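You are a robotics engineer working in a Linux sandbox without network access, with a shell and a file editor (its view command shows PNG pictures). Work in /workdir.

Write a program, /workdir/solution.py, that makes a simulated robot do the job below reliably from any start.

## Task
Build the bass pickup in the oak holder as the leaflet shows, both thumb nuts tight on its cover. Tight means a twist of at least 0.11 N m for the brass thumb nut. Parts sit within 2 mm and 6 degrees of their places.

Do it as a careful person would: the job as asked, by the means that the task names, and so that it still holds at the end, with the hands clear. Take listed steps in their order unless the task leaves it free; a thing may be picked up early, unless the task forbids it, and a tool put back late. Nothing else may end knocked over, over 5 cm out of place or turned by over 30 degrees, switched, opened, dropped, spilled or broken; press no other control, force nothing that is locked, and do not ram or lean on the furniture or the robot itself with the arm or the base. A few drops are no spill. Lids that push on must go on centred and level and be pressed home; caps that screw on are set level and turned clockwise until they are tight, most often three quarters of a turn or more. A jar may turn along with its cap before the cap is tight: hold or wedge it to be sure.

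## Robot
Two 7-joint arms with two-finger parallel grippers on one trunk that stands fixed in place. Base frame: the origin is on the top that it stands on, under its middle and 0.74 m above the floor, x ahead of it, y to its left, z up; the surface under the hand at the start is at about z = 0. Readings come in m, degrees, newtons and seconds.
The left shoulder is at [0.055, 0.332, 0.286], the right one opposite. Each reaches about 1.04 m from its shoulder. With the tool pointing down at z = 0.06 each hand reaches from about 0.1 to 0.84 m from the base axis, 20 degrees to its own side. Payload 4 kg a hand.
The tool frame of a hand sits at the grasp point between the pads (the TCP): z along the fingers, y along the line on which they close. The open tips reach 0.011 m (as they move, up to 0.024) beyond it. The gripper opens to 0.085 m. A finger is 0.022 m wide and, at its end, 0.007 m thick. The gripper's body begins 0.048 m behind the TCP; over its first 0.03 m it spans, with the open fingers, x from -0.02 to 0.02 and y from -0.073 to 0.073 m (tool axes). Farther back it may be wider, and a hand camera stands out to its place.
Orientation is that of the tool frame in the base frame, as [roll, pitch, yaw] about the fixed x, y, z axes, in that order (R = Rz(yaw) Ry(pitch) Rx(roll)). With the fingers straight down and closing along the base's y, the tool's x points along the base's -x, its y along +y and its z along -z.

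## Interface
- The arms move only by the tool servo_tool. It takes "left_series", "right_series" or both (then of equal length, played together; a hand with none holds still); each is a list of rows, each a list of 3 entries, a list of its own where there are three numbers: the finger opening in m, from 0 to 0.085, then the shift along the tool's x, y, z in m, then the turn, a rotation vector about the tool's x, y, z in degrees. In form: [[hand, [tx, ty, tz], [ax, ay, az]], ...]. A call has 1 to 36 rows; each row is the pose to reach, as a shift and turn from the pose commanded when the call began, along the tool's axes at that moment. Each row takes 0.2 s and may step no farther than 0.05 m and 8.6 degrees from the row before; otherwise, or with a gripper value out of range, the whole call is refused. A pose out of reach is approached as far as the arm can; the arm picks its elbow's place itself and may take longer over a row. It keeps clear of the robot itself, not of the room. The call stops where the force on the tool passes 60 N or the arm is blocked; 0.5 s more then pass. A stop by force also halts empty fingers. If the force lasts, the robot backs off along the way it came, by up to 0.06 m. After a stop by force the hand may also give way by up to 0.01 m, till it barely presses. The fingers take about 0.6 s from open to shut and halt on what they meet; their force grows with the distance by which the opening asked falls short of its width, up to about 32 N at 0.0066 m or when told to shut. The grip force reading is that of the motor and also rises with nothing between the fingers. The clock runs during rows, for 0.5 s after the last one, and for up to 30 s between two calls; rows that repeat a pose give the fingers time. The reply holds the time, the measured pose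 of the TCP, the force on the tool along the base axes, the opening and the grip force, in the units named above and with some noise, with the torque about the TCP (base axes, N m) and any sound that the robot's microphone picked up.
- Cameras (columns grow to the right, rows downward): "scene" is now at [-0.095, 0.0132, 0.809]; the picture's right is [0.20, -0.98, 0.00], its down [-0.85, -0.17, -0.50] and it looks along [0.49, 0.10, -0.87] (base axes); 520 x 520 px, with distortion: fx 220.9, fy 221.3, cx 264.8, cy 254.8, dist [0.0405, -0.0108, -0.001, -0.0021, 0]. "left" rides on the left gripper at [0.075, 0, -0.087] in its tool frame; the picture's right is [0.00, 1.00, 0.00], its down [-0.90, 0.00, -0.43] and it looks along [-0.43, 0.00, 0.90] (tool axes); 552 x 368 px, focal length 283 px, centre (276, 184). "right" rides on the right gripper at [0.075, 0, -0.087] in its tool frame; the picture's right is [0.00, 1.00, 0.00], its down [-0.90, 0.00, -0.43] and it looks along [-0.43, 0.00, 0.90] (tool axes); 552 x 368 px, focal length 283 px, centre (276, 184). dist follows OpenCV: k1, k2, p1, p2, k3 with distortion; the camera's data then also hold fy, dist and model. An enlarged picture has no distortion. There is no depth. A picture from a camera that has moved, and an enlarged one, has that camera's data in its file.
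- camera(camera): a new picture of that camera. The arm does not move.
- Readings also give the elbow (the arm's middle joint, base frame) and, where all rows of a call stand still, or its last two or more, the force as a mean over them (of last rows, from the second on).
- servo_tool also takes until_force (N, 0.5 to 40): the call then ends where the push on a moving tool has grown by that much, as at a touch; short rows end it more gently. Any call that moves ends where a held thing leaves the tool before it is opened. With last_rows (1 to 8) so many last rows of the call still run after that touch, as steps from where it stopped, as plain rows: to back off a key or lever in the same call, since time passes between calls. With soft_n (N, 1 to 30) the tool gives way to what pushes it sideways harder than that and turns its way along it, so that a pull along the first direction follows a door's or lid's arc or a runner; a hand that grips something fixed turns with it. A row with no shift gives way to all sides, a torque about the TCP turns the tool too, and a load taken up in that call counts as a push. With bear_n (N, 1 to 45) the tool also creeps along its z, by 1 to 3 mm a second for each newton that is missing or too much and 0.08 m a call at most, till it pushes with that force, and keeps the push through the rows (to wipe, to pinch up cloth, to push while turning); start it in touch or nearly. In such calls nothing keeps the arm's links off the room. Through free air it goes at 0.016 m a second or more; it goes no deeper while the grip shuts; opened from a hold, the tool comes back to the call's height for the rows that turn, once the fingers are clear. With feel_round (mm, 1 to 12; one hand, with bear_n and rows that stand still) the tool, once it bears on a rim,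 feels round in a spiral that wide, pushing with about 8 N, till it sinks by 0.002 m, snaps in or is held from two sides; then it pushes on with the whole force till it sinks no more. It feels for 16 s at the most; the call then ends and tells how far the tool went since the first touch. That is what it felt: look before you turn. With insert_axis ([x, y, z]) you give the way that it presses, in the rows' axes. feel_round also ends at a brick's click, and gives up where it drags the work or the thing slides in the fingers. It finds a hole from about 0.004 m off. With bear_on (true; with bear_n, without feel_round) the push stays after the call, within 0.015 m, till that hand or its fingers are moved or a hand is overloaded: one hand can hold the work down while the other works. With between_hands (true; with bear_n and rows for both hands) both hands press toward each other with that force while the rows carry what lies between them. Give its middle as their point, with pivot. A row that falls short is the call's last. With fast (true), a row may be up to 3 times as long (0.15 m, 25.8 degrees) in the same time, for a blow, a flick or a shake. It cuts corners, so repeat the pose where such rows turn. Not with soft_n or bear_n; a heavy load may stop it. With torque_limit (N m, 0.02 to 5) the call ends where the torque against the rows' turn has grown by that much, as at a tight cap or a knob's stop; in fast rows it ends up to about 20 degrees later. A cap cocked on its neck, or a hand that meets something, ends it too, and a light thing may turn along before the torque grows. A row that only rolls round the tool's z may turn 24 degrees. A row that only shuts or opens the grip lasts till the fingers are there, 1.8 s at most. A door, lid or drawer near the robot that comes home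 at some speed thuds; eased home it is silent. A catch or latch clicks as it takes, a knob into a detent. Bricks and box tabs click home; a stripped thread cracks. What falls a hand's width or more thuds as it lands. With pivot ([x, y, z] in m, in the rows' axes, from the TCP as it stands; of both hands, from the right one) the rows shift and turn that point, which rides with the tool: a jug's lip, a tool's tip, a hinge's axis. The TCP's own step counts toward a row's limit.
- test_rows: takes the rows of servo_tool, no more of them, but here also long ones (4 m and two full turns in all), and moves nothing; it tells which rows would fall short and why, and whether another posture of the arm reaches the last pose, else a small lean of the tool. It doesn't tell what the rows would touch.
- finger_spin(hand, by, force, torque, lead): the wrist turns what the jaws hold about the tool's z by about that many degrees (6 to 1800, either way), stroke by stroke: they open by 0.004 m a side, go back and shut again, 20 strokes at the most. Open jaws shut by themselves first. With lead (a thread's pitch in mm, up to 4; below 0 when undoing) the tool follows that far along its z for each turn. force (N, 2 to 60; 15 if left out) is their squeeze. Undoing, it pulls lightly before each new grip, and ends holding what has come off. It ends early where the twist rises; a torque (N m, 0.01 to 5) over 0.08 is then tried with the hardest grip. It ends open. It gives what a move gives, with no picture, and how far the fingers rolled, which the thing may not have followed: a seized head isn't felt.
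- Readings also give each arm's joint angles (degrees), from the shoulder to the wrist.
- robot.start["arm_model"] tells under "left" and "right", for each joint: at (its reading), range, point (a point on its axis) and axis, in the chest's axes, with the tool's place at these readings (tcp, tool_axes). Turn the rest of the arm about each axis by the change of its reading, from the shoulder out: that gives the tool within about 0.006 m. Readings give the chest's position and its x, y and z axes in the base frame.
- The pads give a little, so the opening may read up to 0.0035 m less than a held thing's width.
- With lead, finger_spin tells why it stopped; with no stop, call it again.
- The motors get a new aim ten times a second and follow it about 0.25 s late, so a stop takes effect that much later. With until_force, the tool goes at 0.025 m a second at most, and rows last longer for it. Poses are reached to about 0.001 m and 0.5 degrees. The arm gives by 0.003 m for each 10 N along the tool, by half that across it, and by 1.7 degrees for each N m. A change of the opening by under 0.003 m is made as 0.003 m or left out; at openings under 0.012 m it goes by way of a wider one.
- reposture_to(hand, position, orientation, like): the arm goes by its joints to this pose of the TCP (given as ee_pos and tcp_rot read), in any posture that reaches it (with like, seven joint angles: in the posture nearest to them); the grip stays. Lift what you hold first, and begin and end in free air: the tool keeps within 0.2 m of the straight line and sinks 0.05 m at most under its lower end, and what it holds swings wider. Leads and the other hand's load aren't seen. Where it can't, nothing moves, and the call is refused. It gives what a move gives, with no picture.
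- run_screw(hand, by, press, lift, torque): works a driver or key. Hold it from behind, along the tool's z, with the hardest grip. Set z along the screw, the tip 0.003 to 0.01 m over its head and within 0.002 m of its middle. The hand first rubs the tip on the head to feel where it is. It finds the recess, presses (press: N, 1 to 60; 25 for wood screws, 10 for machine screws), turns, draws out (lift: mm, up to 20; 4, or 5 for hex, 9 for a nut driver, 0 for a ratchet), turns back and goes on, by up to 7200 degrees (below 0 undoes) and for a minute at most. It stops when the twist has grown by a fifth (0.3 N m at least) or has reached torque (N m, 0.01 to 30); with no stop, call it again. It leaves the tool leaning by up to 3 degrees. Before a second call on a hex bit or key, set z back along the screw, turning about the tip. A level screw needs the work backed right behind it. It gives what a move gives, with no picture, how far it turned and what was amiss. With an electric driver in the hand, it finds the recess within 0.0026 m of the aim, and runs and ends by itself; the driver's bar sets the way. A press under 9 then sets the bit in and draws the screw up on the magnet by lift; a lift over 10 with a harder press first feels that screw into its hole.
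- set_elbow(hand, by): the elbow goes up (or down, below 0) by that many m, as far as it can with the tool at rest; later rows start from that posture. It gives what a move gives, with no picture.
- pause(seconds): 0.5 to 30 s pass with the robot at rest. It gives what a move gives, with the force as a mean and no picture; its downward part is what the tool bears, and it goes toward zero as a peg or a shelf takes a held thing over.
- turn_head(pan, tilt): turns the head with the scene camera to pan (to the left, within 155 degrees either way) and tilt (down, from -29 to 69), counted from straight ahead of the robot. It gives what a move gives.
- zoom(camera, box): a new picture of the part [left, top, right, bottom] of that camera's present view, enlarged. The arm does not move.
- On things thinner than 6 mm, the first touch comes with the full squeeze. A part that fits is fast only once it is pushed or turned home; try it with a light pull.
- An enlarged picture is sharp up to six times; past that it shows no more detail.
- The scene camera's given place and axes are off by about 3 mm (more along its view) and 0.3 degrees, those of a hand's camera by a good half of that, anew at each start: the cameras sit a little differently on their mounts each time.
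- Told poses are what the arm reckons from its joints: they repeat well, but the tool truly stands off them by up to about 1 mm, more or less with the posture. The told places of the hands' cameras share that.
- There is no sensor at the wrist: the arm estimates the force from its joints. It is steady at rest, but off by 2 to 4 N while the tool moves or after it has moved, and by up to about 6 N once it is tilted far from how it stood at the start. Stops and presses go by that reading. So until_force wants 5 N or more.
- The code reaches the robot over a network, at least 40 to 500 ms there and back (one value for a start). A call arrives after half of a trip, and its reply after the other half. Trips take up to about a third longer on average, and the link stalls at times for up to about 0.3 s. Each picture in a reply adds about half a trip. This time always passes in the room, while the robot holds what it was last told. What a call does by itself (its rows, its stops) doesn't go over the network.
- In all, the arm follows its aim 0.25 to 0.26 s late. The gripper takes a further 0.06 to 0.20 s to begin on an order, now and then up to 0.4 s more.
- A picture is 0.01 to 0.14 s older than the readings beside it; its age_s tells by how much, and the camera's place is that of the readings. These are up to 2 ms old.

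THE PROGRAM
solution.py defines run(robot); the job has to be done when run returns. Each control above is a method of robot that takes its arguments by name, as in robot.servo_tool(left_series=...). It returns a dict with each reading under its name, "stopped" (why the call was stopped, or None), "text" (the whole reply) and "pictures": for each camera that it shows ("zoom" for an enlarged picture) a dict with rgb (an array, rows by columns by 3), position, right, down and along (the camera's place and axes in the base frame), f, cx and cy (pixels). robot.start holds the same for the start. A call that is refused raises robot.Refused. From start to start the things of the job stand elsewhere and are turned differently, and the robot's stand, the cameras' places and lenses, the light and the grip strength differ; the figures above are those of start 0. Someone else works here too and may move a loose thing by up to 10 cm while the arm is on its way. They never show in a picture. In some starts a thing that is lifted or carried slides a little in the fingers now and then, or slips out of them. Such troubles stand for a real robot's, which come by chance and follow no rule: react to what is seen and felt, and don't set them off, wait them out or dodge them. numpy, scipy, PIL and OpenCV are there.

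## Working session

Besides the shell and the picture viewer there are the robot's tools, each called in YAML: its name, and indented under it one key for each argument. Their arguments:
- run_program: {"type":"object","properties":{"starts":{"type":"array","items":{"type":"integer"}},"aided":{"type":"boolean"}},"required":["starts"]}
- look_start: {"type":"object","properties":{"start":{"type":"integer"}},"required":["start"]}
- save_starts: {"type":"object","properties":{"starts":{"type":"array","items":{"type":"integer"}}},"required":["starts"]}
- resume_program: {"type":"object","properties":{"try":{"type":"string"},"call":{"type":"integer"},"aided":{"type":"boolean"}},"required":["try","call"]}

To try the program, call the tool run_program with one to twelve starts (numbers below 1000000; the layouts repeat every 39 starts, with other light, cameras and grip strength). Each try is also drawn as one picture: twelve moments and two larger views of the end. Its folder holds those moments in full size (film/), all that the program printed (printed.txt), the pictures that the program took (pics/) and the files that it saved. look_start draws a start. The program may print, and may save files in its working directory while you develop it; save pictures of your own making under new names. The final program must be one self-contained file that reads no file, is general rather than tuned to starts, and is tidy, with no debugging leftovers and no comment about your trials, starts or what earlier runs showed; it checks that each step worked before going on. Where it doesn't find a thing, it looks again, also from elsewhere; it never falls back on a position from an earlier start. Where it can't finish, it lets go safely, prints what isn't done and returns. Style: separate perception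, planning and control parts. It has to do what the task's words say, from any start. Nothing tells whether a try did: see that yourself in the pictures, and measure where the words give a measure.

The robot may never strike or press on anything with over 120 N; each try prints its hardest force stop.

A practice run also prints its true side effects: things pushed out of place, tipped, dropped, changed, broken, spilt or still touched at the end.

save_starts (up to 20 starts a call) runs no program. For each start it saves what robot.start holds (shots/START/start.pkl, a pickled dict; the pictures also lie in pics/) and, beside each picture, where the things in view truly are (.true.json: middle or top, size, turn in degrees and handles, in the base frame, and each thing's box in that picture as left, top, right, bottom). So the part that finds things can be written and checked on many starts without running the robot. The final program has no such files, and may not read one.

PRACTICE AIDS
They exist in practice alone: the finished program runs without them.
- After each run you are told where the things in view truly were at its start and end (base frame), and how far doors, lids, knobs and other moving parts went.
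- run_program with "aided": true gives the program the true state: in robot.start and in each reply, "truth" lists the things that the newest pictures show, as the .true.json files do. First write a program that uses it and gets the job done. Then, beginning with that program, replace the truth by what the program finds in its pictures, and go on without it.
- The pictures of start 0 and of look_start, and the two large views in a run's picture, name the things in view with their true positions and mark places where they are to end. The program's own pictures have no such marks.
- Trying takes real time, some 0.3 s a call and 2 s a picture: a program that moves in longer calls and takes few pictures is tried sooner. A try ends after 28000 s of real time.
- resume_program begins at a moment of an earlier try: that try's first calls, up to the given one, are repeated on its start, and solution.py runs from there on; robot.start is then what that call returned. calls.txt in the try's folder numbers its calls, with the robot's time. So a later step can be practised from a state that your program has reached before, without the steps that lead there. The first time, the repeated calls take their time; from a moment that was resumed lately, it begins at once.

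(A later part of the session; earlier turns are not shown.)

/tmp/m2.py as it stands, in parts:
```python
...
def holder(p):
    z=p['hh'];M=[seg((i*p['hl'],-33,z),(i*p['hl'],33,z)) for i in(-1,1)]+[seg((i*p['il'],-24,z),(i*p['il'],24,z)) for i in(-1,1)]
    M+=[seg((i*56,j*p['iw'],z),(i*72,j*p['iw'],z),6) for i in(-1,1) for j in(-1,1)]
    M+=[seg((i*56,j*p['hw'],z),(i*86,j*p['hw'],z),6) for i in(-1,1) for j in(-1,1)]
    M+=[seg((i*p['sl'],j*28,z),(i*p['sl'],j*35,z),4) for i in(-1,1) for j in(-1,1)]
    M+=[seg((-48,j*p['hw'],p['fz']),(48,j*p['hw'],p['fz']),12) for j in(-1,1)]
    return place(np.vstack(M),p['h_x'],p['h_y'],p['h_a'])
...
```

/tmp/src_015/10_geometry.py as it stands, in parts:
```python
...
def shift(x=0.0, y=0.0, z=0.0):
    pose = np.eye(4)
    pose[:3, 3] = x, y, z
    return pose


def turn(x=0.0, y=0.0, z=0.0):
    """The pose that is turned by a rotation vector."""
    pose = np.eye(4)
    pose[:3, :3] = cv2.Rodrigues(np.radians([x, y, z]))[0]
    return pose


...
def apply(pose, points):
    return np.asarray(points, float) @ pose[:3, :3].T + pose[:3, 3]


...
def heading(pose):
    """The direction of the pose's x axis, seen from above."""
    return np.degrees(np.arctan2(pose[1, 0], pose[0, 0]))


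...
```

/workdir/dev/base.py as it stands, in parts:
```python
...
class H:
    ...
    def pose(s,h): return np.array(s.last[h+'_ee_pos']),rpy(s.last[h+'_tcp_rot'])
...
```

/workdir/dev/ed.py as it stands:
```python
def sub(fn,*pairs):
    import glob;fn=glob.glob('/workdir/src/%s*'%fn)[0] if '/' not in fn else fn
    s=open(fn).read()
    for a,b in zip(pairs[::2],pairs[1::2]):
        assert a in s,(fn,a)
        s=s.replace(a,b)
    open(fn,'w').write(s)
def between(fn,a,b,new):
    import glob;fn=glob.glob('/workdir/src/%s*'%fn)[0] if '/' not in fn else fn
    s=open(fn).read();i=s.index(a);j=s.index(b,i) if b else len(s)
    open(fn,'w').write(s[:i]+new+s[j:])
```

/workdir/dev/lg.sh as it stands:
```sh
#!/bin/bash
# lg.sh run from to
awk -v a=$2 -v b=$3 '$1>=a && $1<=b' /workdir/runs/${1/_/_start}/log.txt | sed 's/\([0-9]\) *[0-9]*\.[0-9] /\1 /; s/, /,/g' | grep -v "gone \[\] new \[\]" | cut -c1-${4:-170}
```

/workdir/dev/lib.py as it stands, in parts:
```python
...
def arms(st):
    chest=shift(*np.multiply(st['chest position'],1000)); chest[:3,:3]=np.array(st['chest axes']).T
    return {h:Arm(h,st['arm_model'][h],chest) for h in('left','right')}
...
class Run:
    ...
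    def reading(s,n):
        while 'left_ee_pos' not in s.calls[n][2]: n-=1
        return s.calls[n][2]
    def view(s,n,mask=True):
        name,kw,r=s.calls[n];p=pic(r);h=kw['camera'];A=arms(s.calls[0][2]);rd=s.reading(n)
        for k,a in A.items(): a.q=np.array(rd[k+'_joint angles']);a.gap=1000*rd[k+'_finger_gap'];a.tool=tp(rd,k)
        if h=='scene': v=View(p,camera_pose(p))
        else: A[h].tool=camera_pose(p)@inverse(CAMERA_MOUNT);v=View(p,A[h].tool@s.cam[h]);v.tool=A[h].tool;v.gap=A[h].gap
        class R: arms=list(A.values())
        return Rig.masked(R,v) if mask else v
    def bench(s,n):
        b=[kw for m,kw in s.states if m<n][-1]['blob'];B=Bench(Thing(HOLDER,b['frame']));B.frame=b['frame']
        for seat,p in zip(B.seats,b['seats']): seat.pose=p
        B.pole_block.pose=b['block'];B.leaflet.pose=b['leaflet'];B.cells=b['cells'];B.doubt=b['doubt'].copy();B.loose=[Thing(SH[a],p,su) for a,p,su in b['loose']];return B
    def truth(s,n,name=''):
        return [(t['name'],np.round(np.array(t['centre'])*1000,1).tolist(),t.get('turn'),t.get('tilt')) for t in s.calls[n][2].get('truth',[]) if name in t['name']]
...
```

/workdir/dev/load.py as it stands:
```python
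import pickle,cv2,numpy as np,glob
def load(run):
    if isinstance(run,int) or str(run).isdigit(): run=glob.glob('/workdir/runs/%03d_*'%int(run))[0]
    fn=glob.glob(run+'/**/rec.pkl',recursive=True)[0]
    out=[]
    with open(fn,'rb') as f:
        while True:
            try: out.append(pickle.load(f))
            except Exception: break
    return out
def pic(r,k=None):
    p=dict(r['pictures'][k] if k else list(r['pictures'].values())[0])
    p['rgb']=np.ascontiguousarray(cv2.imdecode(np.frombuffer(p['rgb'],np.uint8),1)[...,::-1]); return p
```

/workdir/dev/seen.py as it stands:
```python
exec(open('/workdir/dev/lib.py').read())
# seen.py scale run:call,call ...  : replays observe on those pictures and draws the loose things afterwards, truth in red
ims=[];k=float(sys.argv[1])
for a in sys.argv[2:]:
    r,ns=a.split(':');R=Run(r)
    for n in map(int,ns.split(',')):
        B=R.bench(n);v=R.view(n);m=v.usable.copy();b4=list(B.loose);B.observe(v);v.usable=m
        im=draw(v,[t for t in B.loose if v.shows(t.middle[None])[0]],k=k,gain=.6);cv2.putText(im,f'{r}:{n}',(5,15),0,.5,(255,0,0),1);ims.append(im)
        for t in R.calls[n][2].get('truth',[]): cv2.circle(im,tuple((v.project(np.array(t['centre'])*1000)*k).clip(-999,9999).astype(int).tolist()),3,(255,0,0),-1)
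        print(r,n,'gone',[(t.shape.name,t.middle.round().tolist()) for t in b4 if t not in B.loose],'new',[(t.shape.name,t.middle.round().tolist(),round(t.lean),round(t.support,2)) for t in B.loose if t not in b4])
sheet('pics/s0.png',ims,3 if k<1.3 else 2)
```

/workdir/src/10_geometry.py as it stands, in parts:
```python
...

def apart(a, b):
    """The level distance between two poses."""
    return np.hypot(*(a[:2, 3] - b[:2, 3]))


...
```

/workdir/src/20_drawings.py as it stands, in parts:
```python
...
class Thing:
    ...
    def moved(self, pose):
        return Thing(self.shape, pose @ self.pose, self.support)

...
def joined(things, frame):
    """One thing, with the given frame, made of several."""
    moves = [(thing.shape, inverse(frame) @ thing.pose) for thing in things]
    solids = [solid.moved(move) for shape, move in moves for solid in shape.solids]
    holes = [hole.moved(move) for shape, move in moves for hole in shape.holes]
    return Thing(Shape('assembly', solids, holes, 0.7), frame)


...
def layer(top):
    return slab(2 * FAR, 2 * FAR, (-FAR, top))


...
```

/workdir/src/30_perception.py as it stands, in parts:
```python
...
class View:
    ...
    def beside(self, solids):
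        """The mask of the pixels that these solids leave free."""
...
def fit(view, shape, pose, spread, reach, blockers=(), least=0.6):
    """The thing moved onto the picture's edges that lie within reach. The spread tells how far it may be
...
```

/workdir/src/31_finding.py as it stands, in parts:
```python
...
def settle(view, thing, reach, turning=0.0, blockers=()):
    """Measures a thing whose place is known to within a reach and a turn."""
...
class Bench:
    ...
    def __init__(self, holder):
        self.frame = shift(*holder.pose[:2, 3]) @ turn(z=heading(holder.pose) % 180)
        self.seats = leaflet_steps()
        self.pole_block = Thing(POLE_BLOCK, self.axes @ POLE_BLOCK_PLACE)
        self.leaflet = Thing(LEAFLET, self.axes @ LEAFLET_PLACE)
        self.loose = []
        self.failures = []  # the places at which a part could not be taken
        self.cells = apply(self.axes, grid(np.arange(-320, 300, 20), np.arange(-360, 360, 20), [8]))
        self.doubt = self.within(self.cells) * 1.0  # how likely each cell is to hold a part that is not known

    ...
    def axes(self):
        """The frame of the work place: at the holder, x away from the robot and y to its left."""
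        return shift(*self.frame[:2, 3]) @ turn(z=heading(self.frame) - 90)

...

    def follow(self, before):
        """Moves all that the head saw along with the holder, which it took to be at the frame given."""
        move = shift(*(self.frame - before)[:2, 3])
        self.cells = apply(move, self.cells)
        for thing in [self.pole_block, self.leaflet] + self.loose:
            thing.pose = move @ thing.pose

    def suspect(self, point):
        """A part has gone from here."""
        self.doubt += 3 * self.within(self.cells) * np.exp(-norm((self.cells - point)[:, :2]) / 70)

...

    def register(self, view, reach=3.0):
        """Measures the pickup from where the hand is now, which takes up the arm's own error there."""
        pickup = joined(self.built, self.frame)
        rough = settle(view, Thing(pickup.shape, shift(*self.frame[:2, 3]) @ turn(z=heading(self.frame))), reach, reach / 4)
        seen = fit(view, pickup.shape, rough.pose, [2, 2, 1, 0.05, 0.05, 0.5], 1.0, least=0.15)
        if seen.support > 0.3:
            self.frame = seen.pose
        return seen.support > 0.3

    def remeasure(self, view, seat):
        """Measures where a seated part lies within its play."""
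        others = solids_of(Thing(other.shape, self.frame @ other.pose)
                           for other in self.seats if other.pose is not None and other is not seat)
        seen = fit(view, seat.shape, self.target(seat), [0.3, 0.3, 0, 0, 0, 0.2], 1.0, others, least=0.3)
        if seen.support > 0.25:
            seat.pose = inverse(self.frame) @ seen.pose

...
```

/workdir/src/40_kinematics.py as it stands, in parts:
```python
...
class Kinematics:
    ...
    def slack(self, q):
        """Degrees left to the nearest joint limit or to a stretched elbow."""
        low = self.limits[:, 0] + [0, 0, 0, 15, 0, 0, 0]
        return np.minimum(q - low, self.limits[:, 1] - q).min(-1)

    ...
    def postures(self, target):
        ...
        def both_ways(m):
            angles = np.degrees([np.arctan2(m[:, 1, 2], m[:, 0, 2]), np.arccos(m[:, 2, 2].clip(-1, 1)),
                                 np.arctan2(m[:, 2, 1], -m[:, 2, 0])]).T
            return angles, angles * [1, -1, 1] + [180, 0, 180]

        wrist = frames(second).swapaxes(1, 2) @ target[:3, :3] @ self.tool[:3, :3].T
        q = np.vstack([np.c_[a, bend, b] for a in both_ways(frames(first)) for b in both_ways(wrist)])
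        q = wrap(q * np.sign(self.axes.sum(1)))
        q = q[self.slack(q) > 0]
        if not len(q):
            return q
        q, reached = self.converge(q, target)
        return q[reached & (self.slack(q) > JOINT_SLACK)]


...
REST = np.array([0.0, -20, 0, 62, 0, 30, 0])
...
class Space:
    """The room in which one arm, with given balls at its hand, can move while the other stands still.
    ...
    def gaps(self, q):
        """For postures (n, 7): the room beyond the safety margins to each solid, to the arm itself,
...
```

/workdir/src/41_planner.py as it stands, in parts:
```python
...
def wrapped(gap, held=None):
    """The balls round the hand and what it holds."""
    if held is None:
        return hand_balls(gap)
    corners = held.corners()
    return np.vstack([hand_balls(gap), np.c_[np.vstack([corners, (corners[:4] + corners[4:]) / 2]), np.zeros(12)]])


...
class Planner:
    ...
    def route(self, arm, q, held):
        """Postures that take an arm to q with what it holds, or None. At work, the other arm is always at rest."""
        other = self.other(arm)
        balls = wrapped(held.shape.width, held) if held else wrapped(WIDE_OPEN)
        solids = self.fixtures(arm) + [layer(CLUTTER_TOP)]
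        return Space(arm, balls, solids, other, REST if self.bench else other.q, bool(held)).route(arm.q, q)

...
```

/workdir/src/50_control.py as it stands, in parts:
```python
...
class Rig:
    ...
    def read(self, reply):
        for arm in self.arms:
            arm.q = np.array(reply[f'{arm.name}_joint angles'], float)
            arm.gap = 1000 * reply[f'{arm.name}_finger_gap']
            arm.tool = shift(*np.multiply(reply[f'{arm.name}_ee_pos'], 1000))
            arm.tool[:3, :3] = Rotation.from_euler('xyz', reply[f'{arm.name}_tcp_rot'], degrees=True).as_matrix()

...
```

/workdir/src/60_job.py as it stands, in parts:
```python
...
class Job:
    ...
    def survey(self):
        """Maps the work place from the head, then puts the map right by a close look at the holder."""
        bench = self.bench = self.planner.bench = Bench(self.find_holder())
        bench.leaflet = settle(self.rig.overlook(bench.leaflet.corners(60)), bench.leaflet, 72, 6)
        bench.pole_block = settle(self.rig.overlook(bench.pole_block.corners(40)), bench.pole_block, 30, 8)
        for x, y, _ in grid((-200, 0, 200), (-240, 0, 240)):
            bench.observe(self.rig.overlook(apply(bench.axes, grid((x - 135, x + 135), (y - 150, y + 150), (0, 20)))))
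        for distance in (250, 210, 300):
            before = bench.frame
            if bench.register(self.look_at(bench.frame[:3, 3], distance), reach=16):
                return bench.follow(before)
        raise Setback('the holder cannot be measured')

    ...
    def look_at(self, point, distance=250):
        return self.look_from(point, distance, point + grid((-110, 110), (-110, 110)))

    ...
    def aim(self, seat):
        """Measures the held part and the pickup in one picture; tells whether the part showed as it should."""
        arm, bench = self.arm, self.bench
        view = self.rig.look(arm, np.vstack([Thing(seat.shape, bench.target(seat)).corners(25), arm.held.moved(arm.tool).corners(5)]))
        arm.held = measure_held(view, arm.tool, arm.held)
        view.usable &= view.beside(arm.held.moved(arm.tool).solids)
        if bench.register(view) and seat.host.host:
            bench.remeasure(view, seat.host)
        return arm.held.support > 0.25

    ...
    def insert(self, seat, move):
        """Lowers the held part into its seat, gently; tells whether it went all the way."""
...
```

```bash
cd /workdir; cat > /tmp/e.py <<'E'
exec(open('/workdir/dev/ed.py').read())
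between('31',"    def register(self","    def remeasure",'''    def register(self, view, blockers=(), reach=4.0):
        """Measures the pickup from where the hand is now, which takes up the arm's own error there."""
        pickup = joined(self.built, self.frame).shape
        rough = settle(view, Thing(pickup, self.anchor), reach, reach / 5, blockers)
        seen = fit(view, pickup, rough.pose, [2, 2, 1, 0.05, 0.05, 0.5], 1.0, blockers, least=0.15)
        if seen.support > 0.3:
            self.frame = seen.pose
        return seen.support > 0.3

''')
between('31',"    def follow(self","    def suspect",'''    def follow(self):
        """Anchors the holder where it was last measured, and moves all that the head saw along with it."""
        move = shift(*(self.frame - self.anchor)[:2, 3])
        self.anchor = levelled(self.frame)
        self.cells = apply(move, self.cells)
        for thing in [self.pole_block, self.leaflet] + self.loose:
            thing.pose = move @ thing.pose

''')
sub('31',"""        self.frame = shift(*holder.pose[:2, 3]) @ turn(z=heading(holder.pose) % 180)
""","""        self.anchor = levelled(holder.pose) @ turn(z=180 * (heading(holder.pose) < 0))  # it is screwed down here
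        self.frame = self.anchor  # where it seems to be from the hand's present place
""","return shift(*self.frame[:2, 3]) @ turn(z=heading(self.frame) - 90)","return self.anchor @ turn(z=-90)")
sub('10',"def apart(a, b):",'''def levelled(pose):
    """The pose on the bench that has the same place and heading."""
    return shift(*pose[:2, 3]) @ turn(z=heading(pose))


def apart(a, b):''')
sub('60',"""            before = bench.frame
            if bench.register(self.look_at(bench.frame[:3, 3], distance), reach=16):
                return bench.follow(before)""","""            if bench.register(self.look_at(bench.frame[:3, 3], distance), reach=16):
                return bench.follow()""",
"""        view.usable &= view.beside(arm.held.moved(arm.tool).solids)
        if bench.register(view) and""","""        blockers = arm.held.moved(arm.tool).solids
        view.usable &= view.beside(blockers)
        if bench.register(view, blockers) and""")
E
python3 /tmp/e.py; dev/lg.sh 018_2 275 420 200 | grep -v "remeasure" | grep -v "held\|lower" | head -70
```

```text
 276 insert near pole 4 True
 279 attempt == near pole 4 open
 280 register s0.44 d=[-0.2,-0.1,-0.1,-0.1,-0.1,0.1]
 280 inspect True [-0.0,0.4,-1.7,-0.4,-0.0,-0.0] s0.97
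 280 attempt == near pole 4 done
 280 fetching [pole@[451.2,143.6,4.7] h-83 up-0.00 s0.48,Move(right [445.3,122.6,24.3] tilt52 yaw74 gap25 c3.0)]
 283 fetching [pole@[452.1,141.4,4.7] h71 up0.00 s0.45,Move(right [445.3,120.7,24.3] tilt52 yaw72 gap25 c1.9)]
 287 !! SETBACK near pole 5 the fingers did not get hold of the pole
 289 fetching [None,None]
 289 fetching [None,None]
 291 look_at [[25.0,301.9,4.7]] -> view
 291 !! SETBACK near pole 5 the pole cannot be got at
 291 fetching [pole@[452.1,141.4,4.7] h71 up0.00 s0.45,Move(right [445.3,120.7,24.3] tilt52 yaw72 gap25 c3.4)]
 293 observe gone ['pole@[452.1,141.4,4.7] h71 up0.00 s0.45'] new []
 293 !! SETBACK near pole 5 the pole has gone from its place
 293 fetching [None,None]
 293 fetching [None,None]
 295 look_at [[25.0,301.9,4.7]] -> view
 295 !! SETBACK near pole 5 the pole cannot be got at
 295 fetching [None,None]
 295 fetching [None,None]
 296 look_at [[25.0,301.9,4.7]] -> view
 296 !! SETBACK near pole 5 the pole cannot be got at
 299 look_at [[454.4,138.0,8.0]] -> view
 301 look_at [[73.6,356.6,8.0]] -> view
 301 fetching [None,None]
 301 fetching [None,None]
 303 look_at [[25.0,301.9,4.7]] -> view
 303 !! SETBACK near pole 5 the pole cannot be got at
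 307 look_at [[54.9,16.5,8.0]] -> view
 309 look_at [[494.0,258.2,8.0]] -> view
 309 observe gone [] new ['pole@[452.4,154.2,4.7] h-50 up-0.00 s0.51']
 309 fetching [pole@[452.4,154.2,4.7] h-50 up-0.00 s0.51,Move(right [442.3,166.2,26.6] tilt-38 yaw130 gap25 c2.7)]
 312 fetching [pole@[451.2,151.2,4.7] h-52 up-0.00 s0.91,Move(right [441.3,163.4,26.6] tilt-38 yaw129 gap25 c2.6)]
 316 bring [near pole 5] -> None
 316 setting_down Move(right [385.0,218.8,25.2] tilt52 yaw120 gap21 c4.4)
 324 attempt == near pole 5 open
 324 fetching [pole@[373.9,238.0,9.5] h120 up1.00 s1.00,Move(right [373.9,238.0,33.3] tilt0 yaw150 gap25 c2.0)]
 327 fetching [pole@[374.2,237.3,9.5] h0 up1.00 s0.80,Move(right [374.2,237.3,33.2] tilt0 yaw150 gap25 c1.0)]
 333 register s0.50 d=[0.2,0.1,0.3,0.0,0.0,-0.2]
 333 bring [near pole 5] -> Move(right [321.4,114.8,62.6] tilt-1 yaw90 gap13 c0.2)
 336 register s0.73 d=[-0.2,-0.3,-0.1,0.0,0.0,0.1]
 341 register s0.70 d=[-0.0,0.3,-0.4,0.0,0.0,-0.0]
 343 insert near pole 5 True
 346 attempt == near pole 5 open
 347 register s0.64 d=[0.4,-0.3,0.2,-0.0,-0.0,0.1]
 347 inspect True [-0.0,0.2,0.3,-0.1,-0.1,0.0] s0.88
 347 attempt == near pole 5 done
 347 fetching [cover@[247.1,-155.5,12.0] h78 up1.00 s0.83,Move(right [247.1,-155.5,29.3] tilt0 yaw78 gap68 c5.2)]
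 349 fetching [cover@[245.1,-156.5,12.4] h78 up1.00 s0.81,Move(right [245.1,-156.5,29.8] tilt0 yaw78 gap68 c5.1)]
 351 fetching [cover@[245.2,-156.7,12.4] h78 up1.00 s0.78,Move(right [245.2,-156.7,29.8] tilt0 yaw78 gap68 c4.6)]
 357 register s0.65 d=[1.0,-0.5,0.6,0.0,-0.0,0.2]
 357 bring [cover] -> Move(right [334.0,78.0,52.3] tilt0 yaw91 gap56 c0.1)
 360 register s0.63 d=[0.1,0.1,-0.2,-0.0,0.0,-0.1]
 362 insert cover True
 365 attempt == cover open
 367 register s0.34 d=[-0.6,0.7,-0.4,-0.0,-0.2,-0.0]
 367 inspect False [1.4,-0.4,-0.5,-0.0,0.3,-0.3] s0.43
 369 register s0.33 d=[-0.6,-0.3,-0.4,0.0,0.0,-0.0]
 369 inspect False [1.4,-0.1,-0.0,0.2,1.0,-0.6] s0.44
 371 look_at [[333.9,78.8,23.3],210] -> view
 371 observe gone ['cover@[333.6,77.9,34.3] h90 up1.00 s0.44'] new []
 371 attempt == cover open
 373 look_at [[334.6,77.6,8.0]] -> view
 375 look_at [[494.8,38.2,8.0]] -> view
 377 look_at [[194.6,77.0,8.0]] -> view
 379 look_at [[53.7,336.5,8.0]] -> view
 382 look_at [[494.2,198.2,8.0]] -> view
 384 look_at [[515.3,-81.7,8.0]] -> view
 386 look_at [[293.8,297.4,8.0]] -> view
```

```bash
cd /workdir; dev/lg.sh 018_18 88 107 200 | grep -v "remeasure" | uniq -f2 | head -24; python3 - <<'E'
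import sys;sys.path.insert(0,'/workdir/dev')
from lib import *
R=Run('018_18')
for n in range(98,108):
    if n in R.calls:
        nm,kw,r=R.calls[n]
        if 'right_ee_pos' in r: print(n,nm,kw.get('like') and np.round(kw['like']),r['right_ee_pos'],r['right_tcp_rot'],r['right_joint angles'],r['left_joint angles'])
E
```

```text
  89 lower -0.8 err [ 0.3 -0.3] z 30.6
  93 held [-0.1,0.0,0.1,0.1,0.1,-0.0] s0.61
  93 register s0.65 d=[-0.1,0.6,-0.4,-0.0,0.0,-0.1]
  93 bring [far coil] -> Move(right [295.9,177.7,58.8] tilt0 yaw90 gap27 c0.0)
  95 lower 0.3 err [-0.  -0.2] z 75.6
  96 held [-0.1,0.0,-0.0,-0.0,-0.1,0.0] s0.63
  96 register s0.77 d=[-0.1,0.1,0.6,-0.0,-0.0,0.2]
  98 lower 0.8 err [0.3 0.1] z 59.3
  98 insert far coil True
 101 attempt == far coil open
 103 register s0.49 d=[-0.2,-0.1,-0.4,0.0,-0.0,-0.1]
 103 inspect True [0.5,0.3,-0.1,0.1,0.0,0.2] s0.65
 103 attempt == far coil done
 106 look_at [[123.0,436.4,8.0]] -> view
 106 observe gone [] new ['coil@[80.2,457.9,6.9] h31 up1.00 s0.68']
 106 fetching [coil@[80.2,457.9,6.9] h31 up1.00 s0.68,Move(left [107.1,462.3,25.6] tilt-42 yaw-9 gap64 c27.1)]
 106 !! SETBACK near coil the right arm has no way to its next place
 106 fetching [coil@[80.2,457.9,6.9] h31 up1.00 s0.68,Move(left [107.1,462.3,25.6] tilt-42 yaw-9 gap64 c27.1)]
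 106 !! SETBACK near coil the right arm has no way to its next place
 106 fetching [coil@[80.2,457.9,6.9] h31 up1.00 s0.68,Move(left [107.1,462.3,25.6] tilt-42 yaw-9 gap64 c27.1)]
 106 !! SETBACK near coil the right arm has no way to its next place
 106 fetching [coil@[80.2,457.9,6.9] h31 up1.00 s0.68,Move(left [107.1,462.3,25.6] tilt-42 yaw-9 gap64 c27.1)]
 106 !! SETBACK near coil the right arm has no way to its next place
 106 fetching [coil@[80.2,457.9,6.9] h31 up1.00 s0.68,Move(left [107.1,462.3,25.6] tilt-42 yaw-9 gap64 c27.1)]
98 servo_tool None [0.2962, 0.1779, 0.0593] [-179.9, -0.1, 90.2] [-145.4, -62.0, 121.8, 81.8, 54.7, 66.7, -10.6] [0.0, -20.0, -0.2, 61.9, 0.9, 30.2, -0.9]
99 servo_tool None [0.2962, 0.1778, 0.0584] [-179.9, -0.1, 90.2] [-145.3, -62.1, 121.9, 81.8, 54.8, 66.6, -10.7] [0.0, -20.0, -0.2, 61.9, 0.9, 30.2, -0.9]
100 servo_tool None [0.2956, 0.1777, 0.0955] [-179.9, -0.2, 90.2] [-145.8, -59.2, 119.9, 80.3, 52.2, 70.2, -9.1] [0.0, -20.0, -0.2, 61.9, 0.9, 30.2, -0.9]
101 servo_tool None [0.2955, 0.1776, 0.0954] [-179.9, -0.1, 90.2] [-145.8, -59.2, 119.9, 80.3, 52.2, 70.2, -9.1] [0.0, -20.0, -0.2, 61.9, 0.9, 30.2, -0.9]
102 reposture_to [-145.  -55.  130.   72.   30.   73.  -81.] [0.2952, 0.1774, 0.1305] [179.8, 10.6, -0.2] [-144.6, -54.7, 131.1, 71.4, 29.5, 72.6, -81.1] [0.0, -20.0, -0.2, 61.9, 0.9, 30.2, -0.9]
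104 reposture_to [-141.  -67.  130.   55.   14.   72.    7.] [0.2445, 0.2813, 0.1115] [-147.6, -3.3, 75.5] [-141.7, -68.2, 127.6, 55.2, 15.7, 72.2, 5.6] [0.0, -20.0, -0.2, 61.9, 0.9, 30.2, -0.9]
105 reposture_to [-138.  -80.  129.   39.   -2.   71.   94.] [0.2277, 0.3766, 0.1003] [-179.6, -52.4, 149.7] [-138.0, -80.8, 125.8, 38.9, 1.0, 71.0, 92.7] [0.0, -20.0, -0.2, 61.9, 0.9, 30.2, -0.9]
```

```bash
cd /workdir; cat > /tmp/a.py <<'E'
import sys;sys.path.insert(0,'/workdir/dev')
from lib import *
R=Run('018_18');B=R.bench(107);A=arms(R.calls[0][2]);P=Planner([A['right'],A['left']]);P.bench=B
a=A['right'];a.q=np.array([-138.0, -80.8, 125.8, 38.9, 1.0, 71.0, 92.7]);print(a.kinematics.limits.T)
S=Space(a,wrapped(85),B.fixtures+[layer(60)],A['left'],REST)
print(S.gaps(np.array([a.q,REST])))
for q in ([-141,-67,130,55,14,72,7],[-145,-55,130,72,30,73,-81]):
    q=np.array(q,float);t=time.time();print(S.route(a.q,q) is not None,S.route(q,REST),time.time()-t)
print(S.gaps(np.linspace(a.q,REST,9)))
E
python3 /tmp/a.py; cat dev/kin.py
```

```text
[[-175. -126. -175.    2. -175. -117. -175.]
 [ 175.  126.  175.  145.  175.  117.  175.]]
[[109.4 164.2 210.8 127.1  33.3 139.2 102.8 253.  233.1 180.2 385.6 755.1 625.5  24.3 326.1  70.5  60.7 487.2]
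 [781.4 229.8 209.3 133.7  11.7 321.  528.  310.4 315.2 214.9 173.6 112.6 502.9 162.6 286.3 478.8 212.2  46.3]]
True None 2.1646392345428467
True [array([-133.1,  -23.1,  146.2,   38.5,   12.2,   68.7,  -88.5]), array([-135.3,   -1. ,  139.4,   40.7,   -1.6,   48.8,  -81.1]), array([-126.4,    8.9,  117.1,   47.7,  -16.7,   21.8,  -61.6]), array([-94.8,   1.7,  87.8,  51.2, -12.6,  23.9, -46.2]), array([-63.2,  -5.5,  58.5,  54.8,  -8.4,  25.9, -30.8]), array([-31.6, -12.8,  29.3,  58.4,  -4.2,  28. , -15.4]), array([  0., -20.,   0.,  62.,   0.,  30.,   0.])] 1.23752760887146
[[ 109.4  164.2  210.8  127.1   33.3  139.2  102.8  253.   233.1  180.2  385.6  755.1  625.5   24.3  326.1   70.5   60.7  487.2]
 [  54.7  336.   220.5  145.4   33.   245.2  307.5  246.8  220.8  113.1  291.1  697.2  560.6  162.6  322.2  -79.8  -16.9  382.6]
 [ 157.1  459.2  222.1  152.1   31.8  309.4  439.9  248.2  229.2   34.4  167.6  581.2  303.3  162.6  318.   -76.7  -95.9  266.7]
 [ 320.   563.   222.5  152.6   29.6  346.9  515.6  260.7  252.1  -58.6   27.6  410.8  123.5  162.6  313.5   70.1 -171.8  156.7]
 [ 499.3  570.8  221.5  151.3   26.7  350.8  538.8  279.7  276.6  -67.2  -47.1  268.9  108.7  162.6  308.7  224.1 -241.1   67.6]
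 [ 587.9  566.1  219.4  148.3   23.2  346.1  539.6  296.1  299.1   21.5   18.5  166.   260.4  162.6  303.5  291.4 -300.1   10.4]
 [ 661.3  559.1  216.4  144.    19.3  339.1  538.   303.6  310.3   94.8   67.1  107.   423.3  162.6  298.1  361.5 -339.   -10.1]
 [ 728.5  383.8  212.9  139.    15.2  330.4  534.   308.   314.   162.1  123.7   91.2  446.7  162.6  292.3  426.9 -285.5    4.4]
 [ 781.4  229.8  209.3  133.7   11.7  321.   528.   310.4  315.2  214.9  173.6  112.6  502.9  162.6  286.3  478.8  212.2   46.3]]
# kinematic dry run of the job on true layouts
exec(open('/workdir/dev/lib.py').read())
import multiprocessing as mp,os
LAY=pickle.load(open('/workdir/dev/layouts.pkl','rb'));ST=Run('017_8').calls[0][2];V=int(os.environ.get('V',0))
class FakeView:
    usable=np.ones((2,2),'u1')
    def beside(s,x): return s.usable
class FakeRig(Rig):
    def __init__(s):
        A=arms(ST);s.arms=[A['right'],A['left']];s.travel=0
        for a in s.arms: s.put(a,REST)
    def put(s,a,q): a.q=np.array(q,float);a.tool=a.aim=a.kinematics.forward(a.q)
    def hop(s,a,q): s.travel+=abs(q-a.q).max()/20;s.put(a,q)
    def move(s,a,goal,stride=15,wait=0,**o):
        q=a.q[None];start=a.aim
        for sh in np.linspace(0,1,6)[1:]: q,ok=a.kinematics.converge(q,between_poses(start,goal,sh))
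        s.put(a,q[0]);a.gap=a.asked_gap or s.width;return False
    def spin(s,a,*k): a.gap=a.asked_gap=23;return True
    def look(s,a,p): return FakeView()
Bench.observe=lambda s,v:None;Bench.register=lambda s,v,reach=3:True;Bench.remeasure=lambda s,v,seat:None
Bench.inspect=lambda s,v,seat:(Thing(seat.shape,s.target(seat)),s.inside is seat)
measure_held=lambda v,t,h:h
class FakeJob(Job):
    def pick(s,thing,move):
        s.rig.width=thing.shape.width;s.note('pick',thing.shape.name,thing.middle.round(),move.arm.name,'tilt %.0f c%.1f'%(np.degrees(np.arccos(-move.tool[2,2])),move.cost));return Job.pick(s,thing,move)
    def drag(s,thing,move):
        s.note('drag',thing.shape.name,thing.middle.round(),move.stroke.round(),move.arm.name,'tilt %.0f c%.1f'%(np.degrees(np.arccos(-move.tool[2,2])),move.cost));s.drags=getattr(s,'drags',[])+[(thing.shape.name,thing.middle[:2].round().tolist())];s.rig.width=0;Job.drag(s,thing,move)
    def look_at(s,*a): return FakeView()
    def insert(s,seat,move):
        r=Job.insert(s,seat,move);s.bench.inside=seat if r else None;return r
    def set_down(s): Job.set_down(s);s.downs.append((s.bench.loose[-1].shape.name[-4:],s.last));s.note('  down',s.bench.loose[-1].middle.round())
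    def note(s,*a):
        if a[0]=='pick': s.last=a[2][:2].astype(int).tolist()
        if V: print(*a)
    def attempt(s,seat):
        try: Job.attempt(s,seat)
        except Setback as e: s.note('!!',e);s.sb.append(str(e));raise
def lying(c,yaw): return shift(c[0],c[1])@turn(z=yaw)@attitudes(POLE)[1]
def one(k):
    global Rig,ATTEMPTS
    random.seed(k);h,P=LAY[k%39];Rig0=Rig;Rig=lambda r:FakeRig();J=FakeJob(None);Rig=Rig0;J.downs=[];J.sb=[];ATTEMPTS=14
    B=J.bench=J.planner.bench=Bench(Thing(HOLDER,shift(*h)@turn(z=90)));B.doubt*=0;B.inside=None
    B.loose=[Thing(SH[n],lying(c,y) if t>45 else shift(c[0],c[1],max(0,round(c[2]-SH[n].height/2-.5)))@turn(z=y)) for n,c,y,t in P] if k<39 else []
    rng=np.random.default_rng(k)
    for shape,n in KIT.items():
        while sum(t.shape is shape for t in B.loose)<n:
            c=rng.choice(B.cells[B.within(B.cells)&(norm(B.cells-[*h,0])<(200 if k<39 else 370))&(B.cells[:,0]>20)])+rng.uniform(-10,10,3);y=rng.uniform(0,360)
            t=Thing(shape,lying(c,y) if shape is POLE and k>=39 and rng.random()<.2 else shift(*c[:2])@turn(z=y))
            if distances(t.outline(),solids_of(B.things)+B.fixtures+[cylinder(55,s*332,(0,300),55) for s in SIDES]+B.leaflet.solids).min()>6 and distances(np.vstack([o.outline() for o in B.things]),t.solids).min()>6: B.loose.append(t)
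    t0=time.process_time();fails=[]
    for seat in B.seats[1:]:
        for _ in range(ATTEMPTS):
            try: J.attempt(seat)
            except Setback: pass
            if J.done(seat): break
        else:
            t=J.arm.held.moved(J.arm.tool) if J.arm.held else max((t for t in B.loose if t.shape is seat.shape),key=B.troubles);J.arm.held=None
            fails.append((seat.name,t.middle.round().astype(int).tolist(),round(heading(t.pose)%180),round(t.lean),J.sb[-1][-22:] if J.sb else ''));seat.pose=seat.host.pose@seat.place;J.tight.add(seat);J.unseen=None
            if t in B.loose: B.loose.remove(t)
    print(k,int(h[1]),'cpu %.0f move %.0f sb %d downs %d'%(time.process_time()-t0,J.rig.travel,len(J.sb),len(J.downs)),getattr(J,'drags',''),J.downs[:int(os.environ.get('D',0))] or '','FAIL %s'%fails if fails else '',flush=True)
if __name__=='__main__':
    ks=sum((list(range(*map(int,a.split(':')))) if ':' in a else [int(a)] for a in sys.argv[1:]),[])
    mp.Pool(2).map(one,ks,1) if len(ks)>1 else one(ks[0])
```

```bash
cd /workdir; dev/lg.sh 018_20 44 175 200 | grep -v "remeasure\|register\|held\|attempt" | uniq -f2 | awk '!s[$2 $3 $4 $5]++' | head -60
```

```text
  47 bring [base plate] -> Move(left [282.6,217.3,37.6] tilt-0 yaw-90 gap56 c4.4)
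  49 lower -0.5 err [-0.8  0.6] z 45.9
  52 lower 0.9 err [0.4 0.1] z 37.6
  52 insert base plate True
  57 inspect True [-0.3,0.7,-0.1,-0.0,0.3,-0.0] s0.46
  57 fetching [magnet@[384.5,59.8,3.2] h131 up1.00 s0.91,Move(left [384.5,59.8,27.3] tilt0 yaw-49 gap31 c4.5)]
  59 fetching [magnet@[383.1,59.4,3.3] h131 up1.00 s0.81,Move(left [383.1,59.4,27.3] tilt0 yaw-49 gap31 c4.0)]
  61 lower -0.4 err [-0. -0.] z 26.9
  65 bring [far magnet] -> Move(left [294.4,227.1,49.4] tilt0 yaw-90 gap19 c3.0)
  67 lower 0.1 err [-0.8 -0.1] z 73.5
  70 lower 0.1 err [ 0.3 -0.3] z 48.6
  70 insert far magnet True
  75 inspect True [-0.5,0.4,-0.2,-0.1,0.1,-0.3] s0.78
  75 fetching [magnet@[186.2,224.4,3.3] h135 up1.00 s0.76,Move(right [186.2,224.4,27.3] tilt0 yaw-45 gap31 c4.1)]
  86 observe gone [] new ['pole@[150.5,231.9,4.7] h-134 up-0.00 s0.52']
  86 fetching [magnet@[185.0,224.6,3.2] h135 up1.00 s0.87,Move(right [185.0,224.6,27.3] tilt0 yaw-45 gap31 c1.3)]
  88 lower -0.2 err [0.2 0. ] z 27.1
  90 !! SETBACK near magnet the fingers did not get hold of the magnet
  93 observe gone ['magnet@[185.0,224.6,3.2] h135 up1.00 s0.87'] new ['magnet@[161.5,290.4,3.2] h141 up1.00 s0.66']
  93 fetching [magnet@[161.5,290.4,3.2] h141 up1.00 s0.66,Move(right [161.8,290.2,27.2] tilt-20 yaw-39 gap31 c15.1)]
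  95 observe gone ['pole@[150.4,231.9,4.7] h-134 up-0.00 s0.36'] new ['pole@[152.4,420.8,4.7] h105 up0.00 s0.57']
  95 fetching [magnet@[161.5,290.2,3.1] h141 up1.00 s0.89,Move(right [161.7,290.0,27.1] tilt-20 yaw-39 gap31 c14.9)]
  97 lower -0.3 err [-0.3  0.3] z 26.8
 101 bring [near magnet] -> Move(right [271.2,224.8,49.0] tilt-20 yaw-90 gap19 c5.6)
 103 lower 0.1 err [-0.3  0.3] z 73.1
 106 lower 3.8 err [0.3 0.9] z 52.1
 107 lower 2.1 err [0.  0.8] z 50.4
 107 insert near magnet True
 112 inspect True [-0.7,-0.6,0.2,-0.1,-0.0,-0.1] s0.98
 112 fetching [coil@[442.4,511.1,7.0] h38 up1.00 s0.77,Move(left [442.4,511.1,31.4] tilt0 yaw-142 gap39 c8.5)]
 123 fetching [coil@[441.6,513.4,7.1] h38 up1.00 s0.69,Move(left [429.0,503.6,31.5] tilt0 yaw-142 gap39 c6.9)]
 125 lower -0.5 err [ 0.1 -0.3] z 31.0
 129 bring [far coil] -> Move(left [295.6,243.3,58.7] tilt-0 yaw90 gap27 c3.5)
 131 lower -0.4 err [-0.4  0.2] z 74.8
 134 lower 1.0 err [0.7 0.1] z 59.0
 134 insert far coil True
 140 inspect True [0.5,0.3,0.4,-0.1,0.0,0.2] s0.67
 142 look_at [[164.6,206.2,8.0]] -> view
 144 look_at [[64.6,346.2,8.0]] -> view
 146 look_at [[184.6,506.2,8.0]] -> view
 148 look_at [[304.6,226.2,8.0]] -> view
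 150 look_at [[44.6,326.2,8.0]] -> view
 150 observe gone ['pole@[152.2,430.3,9.5] h0 up1.00 s0.55'] new ['pole@[144.7,237.5,4.7] h-136 up-0.00 s0.55']
 152 look_at [[144.6,426.2,8.0]] -> view
 152 observe gone ['pole@[233.7,370.9,15.7] h0 up0.00 s0.62'] new []
 154 look_at [[244.6,366.2,8.0]] -> view
 158 look_at [[444.6,286.2,8.0]] -> view
 160 look_at [[44.6,346.2,8.0]] -> view
 162 look_at [[224.6,46.2,8.0]] -> view
 162 observe gone ['pole@[92.3,18.3,4.7] h-89 up-0.00 s0.70'] new []
 165 look_at [[84.6,26.2,8.0]] -> view
 167 look_at [[224.6,6.2,8.0]] -> view
 170 look_at [[44.6,306.2,8.0]] -> view
 173 look_at [[484.6,426.2,8.0]] -> view
 175 look_at [[264.6,526.2,8.0]] -> view
```

```bash
cd /workdir; dev/lg.sh 018_20 176 275 200 | grep -v "remeasure\|register\|held\|attempt\|look_at" | uniq -f2 | awk '!s[$2 $3 $4 $5]++' | head -30; python3 - <<'E'
import sys;sys.path.insert(0,'/workdir/dev')
from lib import *
R=Run('018_20');n=max(R.calls);print(n,R.reading(n)['left_joint angles'],R.reading(n)['left_ee_pos'],R.reading(n)['left_tcp_rot'])
E
```

```text
 183 observe gone ['pole@[49.5,441.2,9.5] h0 up1.00 s0.55','pole@[60.3,427.2,9.5] h-0 up1.00 s0.64','pole@[51.8,408.3,4.7] h23 up0.00 s0.87'] new ['pole@[32.8,485.4,4.7] h-52 up-0.00 s0.55','pole@[59.
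 185 observe gone ['pole@[20.7,469.6,9.5] h-0 up1.00 s0.47','pole@[59.3,403.6,4.7] h122 up0.00 s0.66','pole@[31.3,455.5,9.5] h-0 up1.00 s0.49','pole@[25.1,479.0,4.7] h-49 up-0.00 s0.51','pole@[32.8,48
 187 observe gone ['pole@[46.7,452.8,4.7] h168 up0.00 s0.50','pole@[35.0,467.9,4.7] h-24 up-0.00 s0.49'] new ['pole@[32.0,457.0,9.5] h0 up1.00 s0.59','pole@[21.4,471.0,9.5] h0 up1.00 s0.59']
 190 observe gone ['pole@[42.6,443.0,9.5] h-0 up1.00 s0.55','pole@[32.0,457.0,9.5] h0 up1.00 s0.59','pole@[21.4,471.0,9.5] h0 up1.00 s0.59'] new ['coil@[47.6,441.8,8.7] h127 up1.00 s0.73']
 190 fetching [coil@[47.6,441.8,8.7] h127 up1.00 s0.73,Move(left [57.8,444.5,40.8] tilt48 yaw-165 gap0 c11.6 stroke [70.  0.])]
 193 observe gone ['pole@[63.7,415.0,9.5] h-0 up1.00 s0.59','pole@[53.2,429.0,9.5] h-0 up1.00 s0.56','pole@[72.9,406.0,4.7] h142 up0.00 s0.69'] new []
 193 fetching [coil@[46.0,442.3,7.4] h127 up1.00 s0.56,Move(left [56.2,445.0,39.8] tilt48 yaw-165 gap0 c9.5 stroke [ 66. -24.])]
 195 lower 2.0 err [-0.6  0.1] z 37.8
 196 drag [coil@[111.6,418.6,7.4] h127 up1.00 s0.56,Move(left [56.2,445.0,39.8] tilt48 yaw-165 gap0 c9.5 stroke [ 66. -24.])] -> None
 200 observe gone ['coil@[111.6,418.6,7.4] h127 up1.00 s0.56'] new ['coil@[53.3,439.5,7.1] h127 up1.00 s0.66']
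 200 fetching [coil@[53.3,439.5,7.1] h127 up1.00 s0.66,Move(left [63.5,442.3,38.4] tilt48 yaw-165 gap0 c9.2 stroke [33. 12.])]
 202 fetching [coil@[53.4,439.3,7.0] h127 up1.00 s0.59,Move(left [63.6,442.0,38.3] tilt48 yaw-165 gap0 c8.9 stroke [33. 12.])]
 204 lower 3.6 err [-0.4  0.2] z 37.9
 205 drag [coil@[86.7,451.4,7.0] h127 up1.00 s0.59,Move(left [63.6,442.0,38.3] tilt48 yaw-165 gap0 c8.9 stroke [33. 12.])] -> None
 209 observe gone ['coil@[86.7,451.4,7.0] h127 up1.00 s0.59'] new ['coil@[54.9,439.9,7.0] h127 up1.00 s0.66']
 209 fetching [coil@[54.9,439.9,7.0] h127 up1.00 s0.66,Move(left [65.1,442.6,38.3] tilt48 yaw-165 gap0 c8.8 stroke [33. 12.])]
 211 fetching [coil@[54.9,439.7,6.9] h127 up1.00 s0.56,Move(left [65.1,442.4,38.2] tilt48 yaw-165 gap0 c8.6 stroke [33. 12.])]
 213 lower 3.8 err [-0.1  0.2] z 38.0
 214 drag [coil@[87.6,451.5,6.9] h127 up1.00 s0.56,Move(left [65.1,442.4,38.2] tilt48 yaw-165 gap0 c8.6 stroke [33. 12.])] -> None
 218 observe gone ['coil@[87.6,451.5,6.9] h127 up1.00 s0.56'] new ['coil@[55.5,440.2,7.0] h127 up1.00 s0.64']
 222 observe gone [] new ['pole@[152.8,430.2,9.5] h0 up1.00 s0.44']
 222 fetching [coil@[55.5,440.2,7.0] h127 up1.00 s0.64,Move(left [65.7,443.0,38.3] tilt48 yaw-165 gap0 c9.8 stroke [27. 22.])]
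 224 fetching [coil@[55.6,439.6,6.9] h127 up1.00 s0.55,Move(left [65.8,442.3,38.2] tilt48 yaw-165 gap0 c8.7 stroke [27. 22.])]
 226 lower 3.3 err [-0.1 -0.3] z 37.5
 227 drag [coil@[82.5,461.9,6.9] h127 up1.00 s0.55,Move(left [65.8,442.3,38.2] tilt48 yaw-165 gap0 c8.7 stroke [27. 22.])] -> None
 231 observe gone ['coil@[82.5,461.9,6.9] h127 up1.00 s0.55','pole@[152.8,430.2,9.5] h0 up1.00 s0.44'] new ['coil@[57.8,442.8,7.1] h127 up1.00 s0.67']
 236 fetching [coil@[57.8,442.8,7.1] h127 up1.00 s0.67,Move(left [46.7,471.6,38.4] tilt48 yaw-180 gap0 c16.7 stroke [27. 22.])]
 245 lower 2.0 err [-0.2 -0.3] z 36.4
 246 drag [coil@[83.5,464.3,7.1] h127 up1.00 s0.67,Move(left [46.7,471.6,38.4] tilt48 yaw-180 gap0 c13.4 stroke [27. 22.])] -> None
 250 fetching [coil@[85.0,466.0,7.1] h128 up1.00 s0.70,Move(left [100.6,462.7,25.8] tilt42 yaw168 gap64 c24.3)]
256 [175.3, -34.8, -152.3, 140.9, 19.6, 40.8, -154.2] [0.1007, 0.4627, 0.0975] [179.9, -42.0, 168.0]
```

```bash
cd /workdir; cat > /tmp/e.py <<'E'
exec(open('/workdir/dev/ed.py').read())
sub('40',"q = q[self.slack(q) > 0]\n","q = q[(self.slack(q) > 0) & (abs(q[:, [2, 4]]).max(1) < 110)]  # leaves out twisted shoulders and wrists\n")
E
python3 /tmp/e.py; python3 - <<'E'
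import sys;sys.path.insert(0,'/workdir/dev')
from lib import *
for name,ns in (('018_20',(194,195,196,204,205,213,214,226,227,245,246)),):
  R=Run(name)
  for n in ns:
    nm,kw,r=R.calls[n];print(n,np.array(r['left_ee_pos'])*1000,r['left_tcp_rot'],r['left_force'],(r['stopped'] or '')[:30],[t[1] for t in R.truth(n,'coil') if t[1][0]<150])
R=Run('018_32')
import re
for l in open('runs/018_start32/log.txt'):
    if ' drag ' in l:
        n=int(l.split()[0]);print(l[:200])
        for m in (n-1,n):
            r=R.calls[m][2];print(m,np.array(r['left_ee_pos'])*1000,r['left_force'],(r['stopped'] or '')[:30],[t[:2] for t in R.truth(m) if t[1][1]>440 and 'pole' not in t[0]])
E
python3 dev/seen.py 1 018_20:144,150,160,183,185,190
```

```text
194 [ 55.9 444.7  96. ] [-179.8, -48.1, -165.1] [0.7, 0.6, -1.9]  [[47.0, 442.0, 7.0]]
195 [ 55.6 445.1  37.8] [-179.9, -48.1, -165.1] [0.3, 0.8, -1.2] stopped in row 21 (left hand): [[47.0, 442.0, 7.0]]
196 [121.8 421.3  37.8] [-179.9, -48.0, -165.1] [0.0, -0.2, -2.3]  [[54.0, 439.0, 7.0]]
204 [ 63.2 442.2  37.9] [180.0, -48.0, -165.2] [-1.1, 1.2, -1.4] stopped in row 21 (left hand): [[54.0, 439.0, 7.0]]
205 [ 96.9 454.1  37.9] [180.0, -47.9, -165.2] [-2.0, -0.4, -1.5]  [[56.0, 439.0, 7.0]]
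213 [ 65.  442.6  38. ] [179.9, -47.8, -164.8] [2.2, 0.6, -1.3] stopped in row 21 (left hand): [[56.0, 439.0, 7.0]]
214 [ 97.8 454.2  37.7] [179.9, -47.8, -164.8] [-0.7, -0.6, -2.4]  [[56.0, 439.0, 7.0]]
226 [ 65.7 442.   37.5] [-180.0, -47.8, -164.8] [1.0, 0.5, -0.7] stopped in row 21 (left hand): [[56.0, 439.0, 7.0]]
227 [ 92.7 464.6  37.5] [180.0, -47.9, -164.8] [-0.2, 1.3, -1.6]  [[59.0, 442.0, 7.0]]
245 [ 46.5 471.3  36.4] [179.9, -48.1, 180.0] [1.1, 2.3, 3.6]  [[58.0, 442.0, 7.0]]
246 [ 72.4 493.1  36.6] [-179.9, -48.3, 180.0] [-1.2, -1.2, 3.4]  [[85.0, 465.0, 7.0]]
 126  60.3 drag [coil@[369.1, 441.8, 7.3] h-0 up1.00 s0.66, Move(left [358.1, 506.0, 40.3] tilt-35 yaw-75 gap0 c4.0 stroke [ 12. -69.])] -> None

125 [358.4 506.   39.9] [-1.4, 1.5, 0.5] stopped in row 21 (left hand): [('wound coil', [355.0, 510.0, 7.0])]
126 [370.3 437.2  39.1] [-0.8, 1.9, 0.1]  [('wound coil', [356.0, 510.0, 7.0])]
 135  68.4 drag [coil@[369.1, 440.6, 7.1] h-0 up1.00 s0.68, Move(left [358.0, 505.6, 40.2] tilt-35 yaw-75 gap0 c3.9 stroke [ 12. -69.])] -> None

134 [357.9 505.2  39.5] [-1.2, 0.0, 0.8] stopped in row 21 (left hand): [('wound coil', [356.0, 510.0, 7.0])]
135 [370.3 436.   39.7] [-0.2, 2.5, -0.6]  [('wound coil', [356.0, 508.0, 7.0])]
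 144  76.5 drag [coil@[370.0, 440.0, 7.2] h-0 up1.00 s0.68, Move(left [358.8, 504.5, 40.2] tilt-35 yaw-75 gap0 c3.7 stroke [ 12. -69.])] -> None

143 [359.1 504.5  40. ] [0.4, -1.1, 1.6] stopped in row 21 (left hand): [('wound coil', [356.0, 508.0, 7.0])]
144 [371.2 435.4  39.9] [0.2, 1.0, 0.9]  [('wound coil', [356.0, 508.0, 7.0])]
 157  88.3 drag [coil@[369.6, 439.9, 7.2] h-0 up1.00 s0.66, Move(left [358.6, 504.2, 40.2] tilt-35 yaw-75 gap0 c3.7 stroke [ 12. -69.])] -> None

156 [358.6 504.1  39.9] [0.2, 0.4, 2.1] stopped in row 21 (left hand): [('wound coil', [356.0, 508.0, 7.0])]
157 [370.8 435.3  39.7] [-0.5, 1.3, 1.5]  [('wound coil', [356.0, 507.0, 7.0])]
 170 100.2 drag [coil@[369.3, 438.8, 7.3] h-1 up1.00 s0.69, Move(left [358.4, 503.6, 40.4] tilt-35 yaw-75 gap0 c3.7 stroke [ 12. -69.])] -> None

169 [358.3 503.7  39.5] [-1.1, -0.4, 1.6] stopped in row 21 (left hand): [('wound coil', [356.0, 508.0, 7.0])]
170 [370.5 434.2  39.7] [-1.6, 2.0, -1.6]  [('wound coil', [358.0, 501.0, 7.0])]
018_20 144 gone [] new [('pole', [146.0, 235.0, 5.0], 90, np.float32(0.69)), ('pole', [50.0, 441.0, 10.0], 0, np.float64(0.53)), ('pole', [39.0, 455.0, 10.0], 0, np.float64(0.6)), ('pole', [60.0, 427.0, 10.0], 0, np.float64(0.58)), ('pole', [71.0, 413.0, 9.0], 0, np.float64(0.61)), ('pole', [124.0, 461.0, 10.0], 0, np.float64(0.69)), ('pole', [145.0, 237.0, 5.0], 90, np.float32(0.7))]
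018_20 150 gone [] new [('pole', [147.0, 236.0, 5.0], 90, np.float32(0.86)), ('pole', [125.0, 461.0, 10.0], 0, np.float64(0.73)), ('pole', [148.0, 236.0, 5.0], 90, np.float32(0.86))]
018_20 160 gone [] new [('pole', [50.0, 441.0, 10.0], 0, np.float64(0.54)), ('pole', [71.0, 413.0, 10.0], 0, np.float64(0.51)), ('pole', [60.0, 427.0, 10.0], 0, np.float64(0.65)), ('pole', [39.0, 455.0, 10.0], 0, np.float64(0.61)), ('pole', [125.0, 461.0, 9.0], 0, np.float64(0.78))]
018_20 183 gone [('pole', [27.0, 466.0, 10.0])] new [('coil', [47.0, 444.0, 6.0], 1, np.float64(0.6)), ('pole', [124.0, 461.0, 10.0], 0, np.float64(0.85))]
018_20 185 gone [] new [('pole', [65.0, 417.0, 10.0], 0, np.float64(0.57)), ('pole', [55.0, 430.0, 9.0], 0, np.float64(0.56)), ('pole', [44.0, 445.0, 10.0], 0, np.float64(0.48)), ('pole', [33.0, 458.0, 10.0], 0, np.float64(0.54)), ('pole', [124.0, 461.0, 10.0], 0, np.float64(0.87))]
018_20 190 gone [] new [('pole', [148.0, 236.0, 5.0], 90, np.float32(0.56)), ('pole', [71.0, 412.0, 10.0], 0, np.float64(0.6)), ('pole', [50.0, 440.0, 10.0], 0, np.float64(0.61)), ('pole', [39.0, 454.0, 10.0], 0, np.float64(0.79)), ('pole', [125.0, 461.0, 10.0], 0, np.float64(0.81)), ('pole', [14.0, 483.0, 9.0], 0, np.float64(0.45)), ('pole', [147.0, 237.0, 5.0], 90, np.float32(0.54)), ('pole', [148.0, 236.0, 5.0], 90, np.float32(0.56)), ('pole', [148.0, 236.0, 5.0], 90, np.float32(0.56))]
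```

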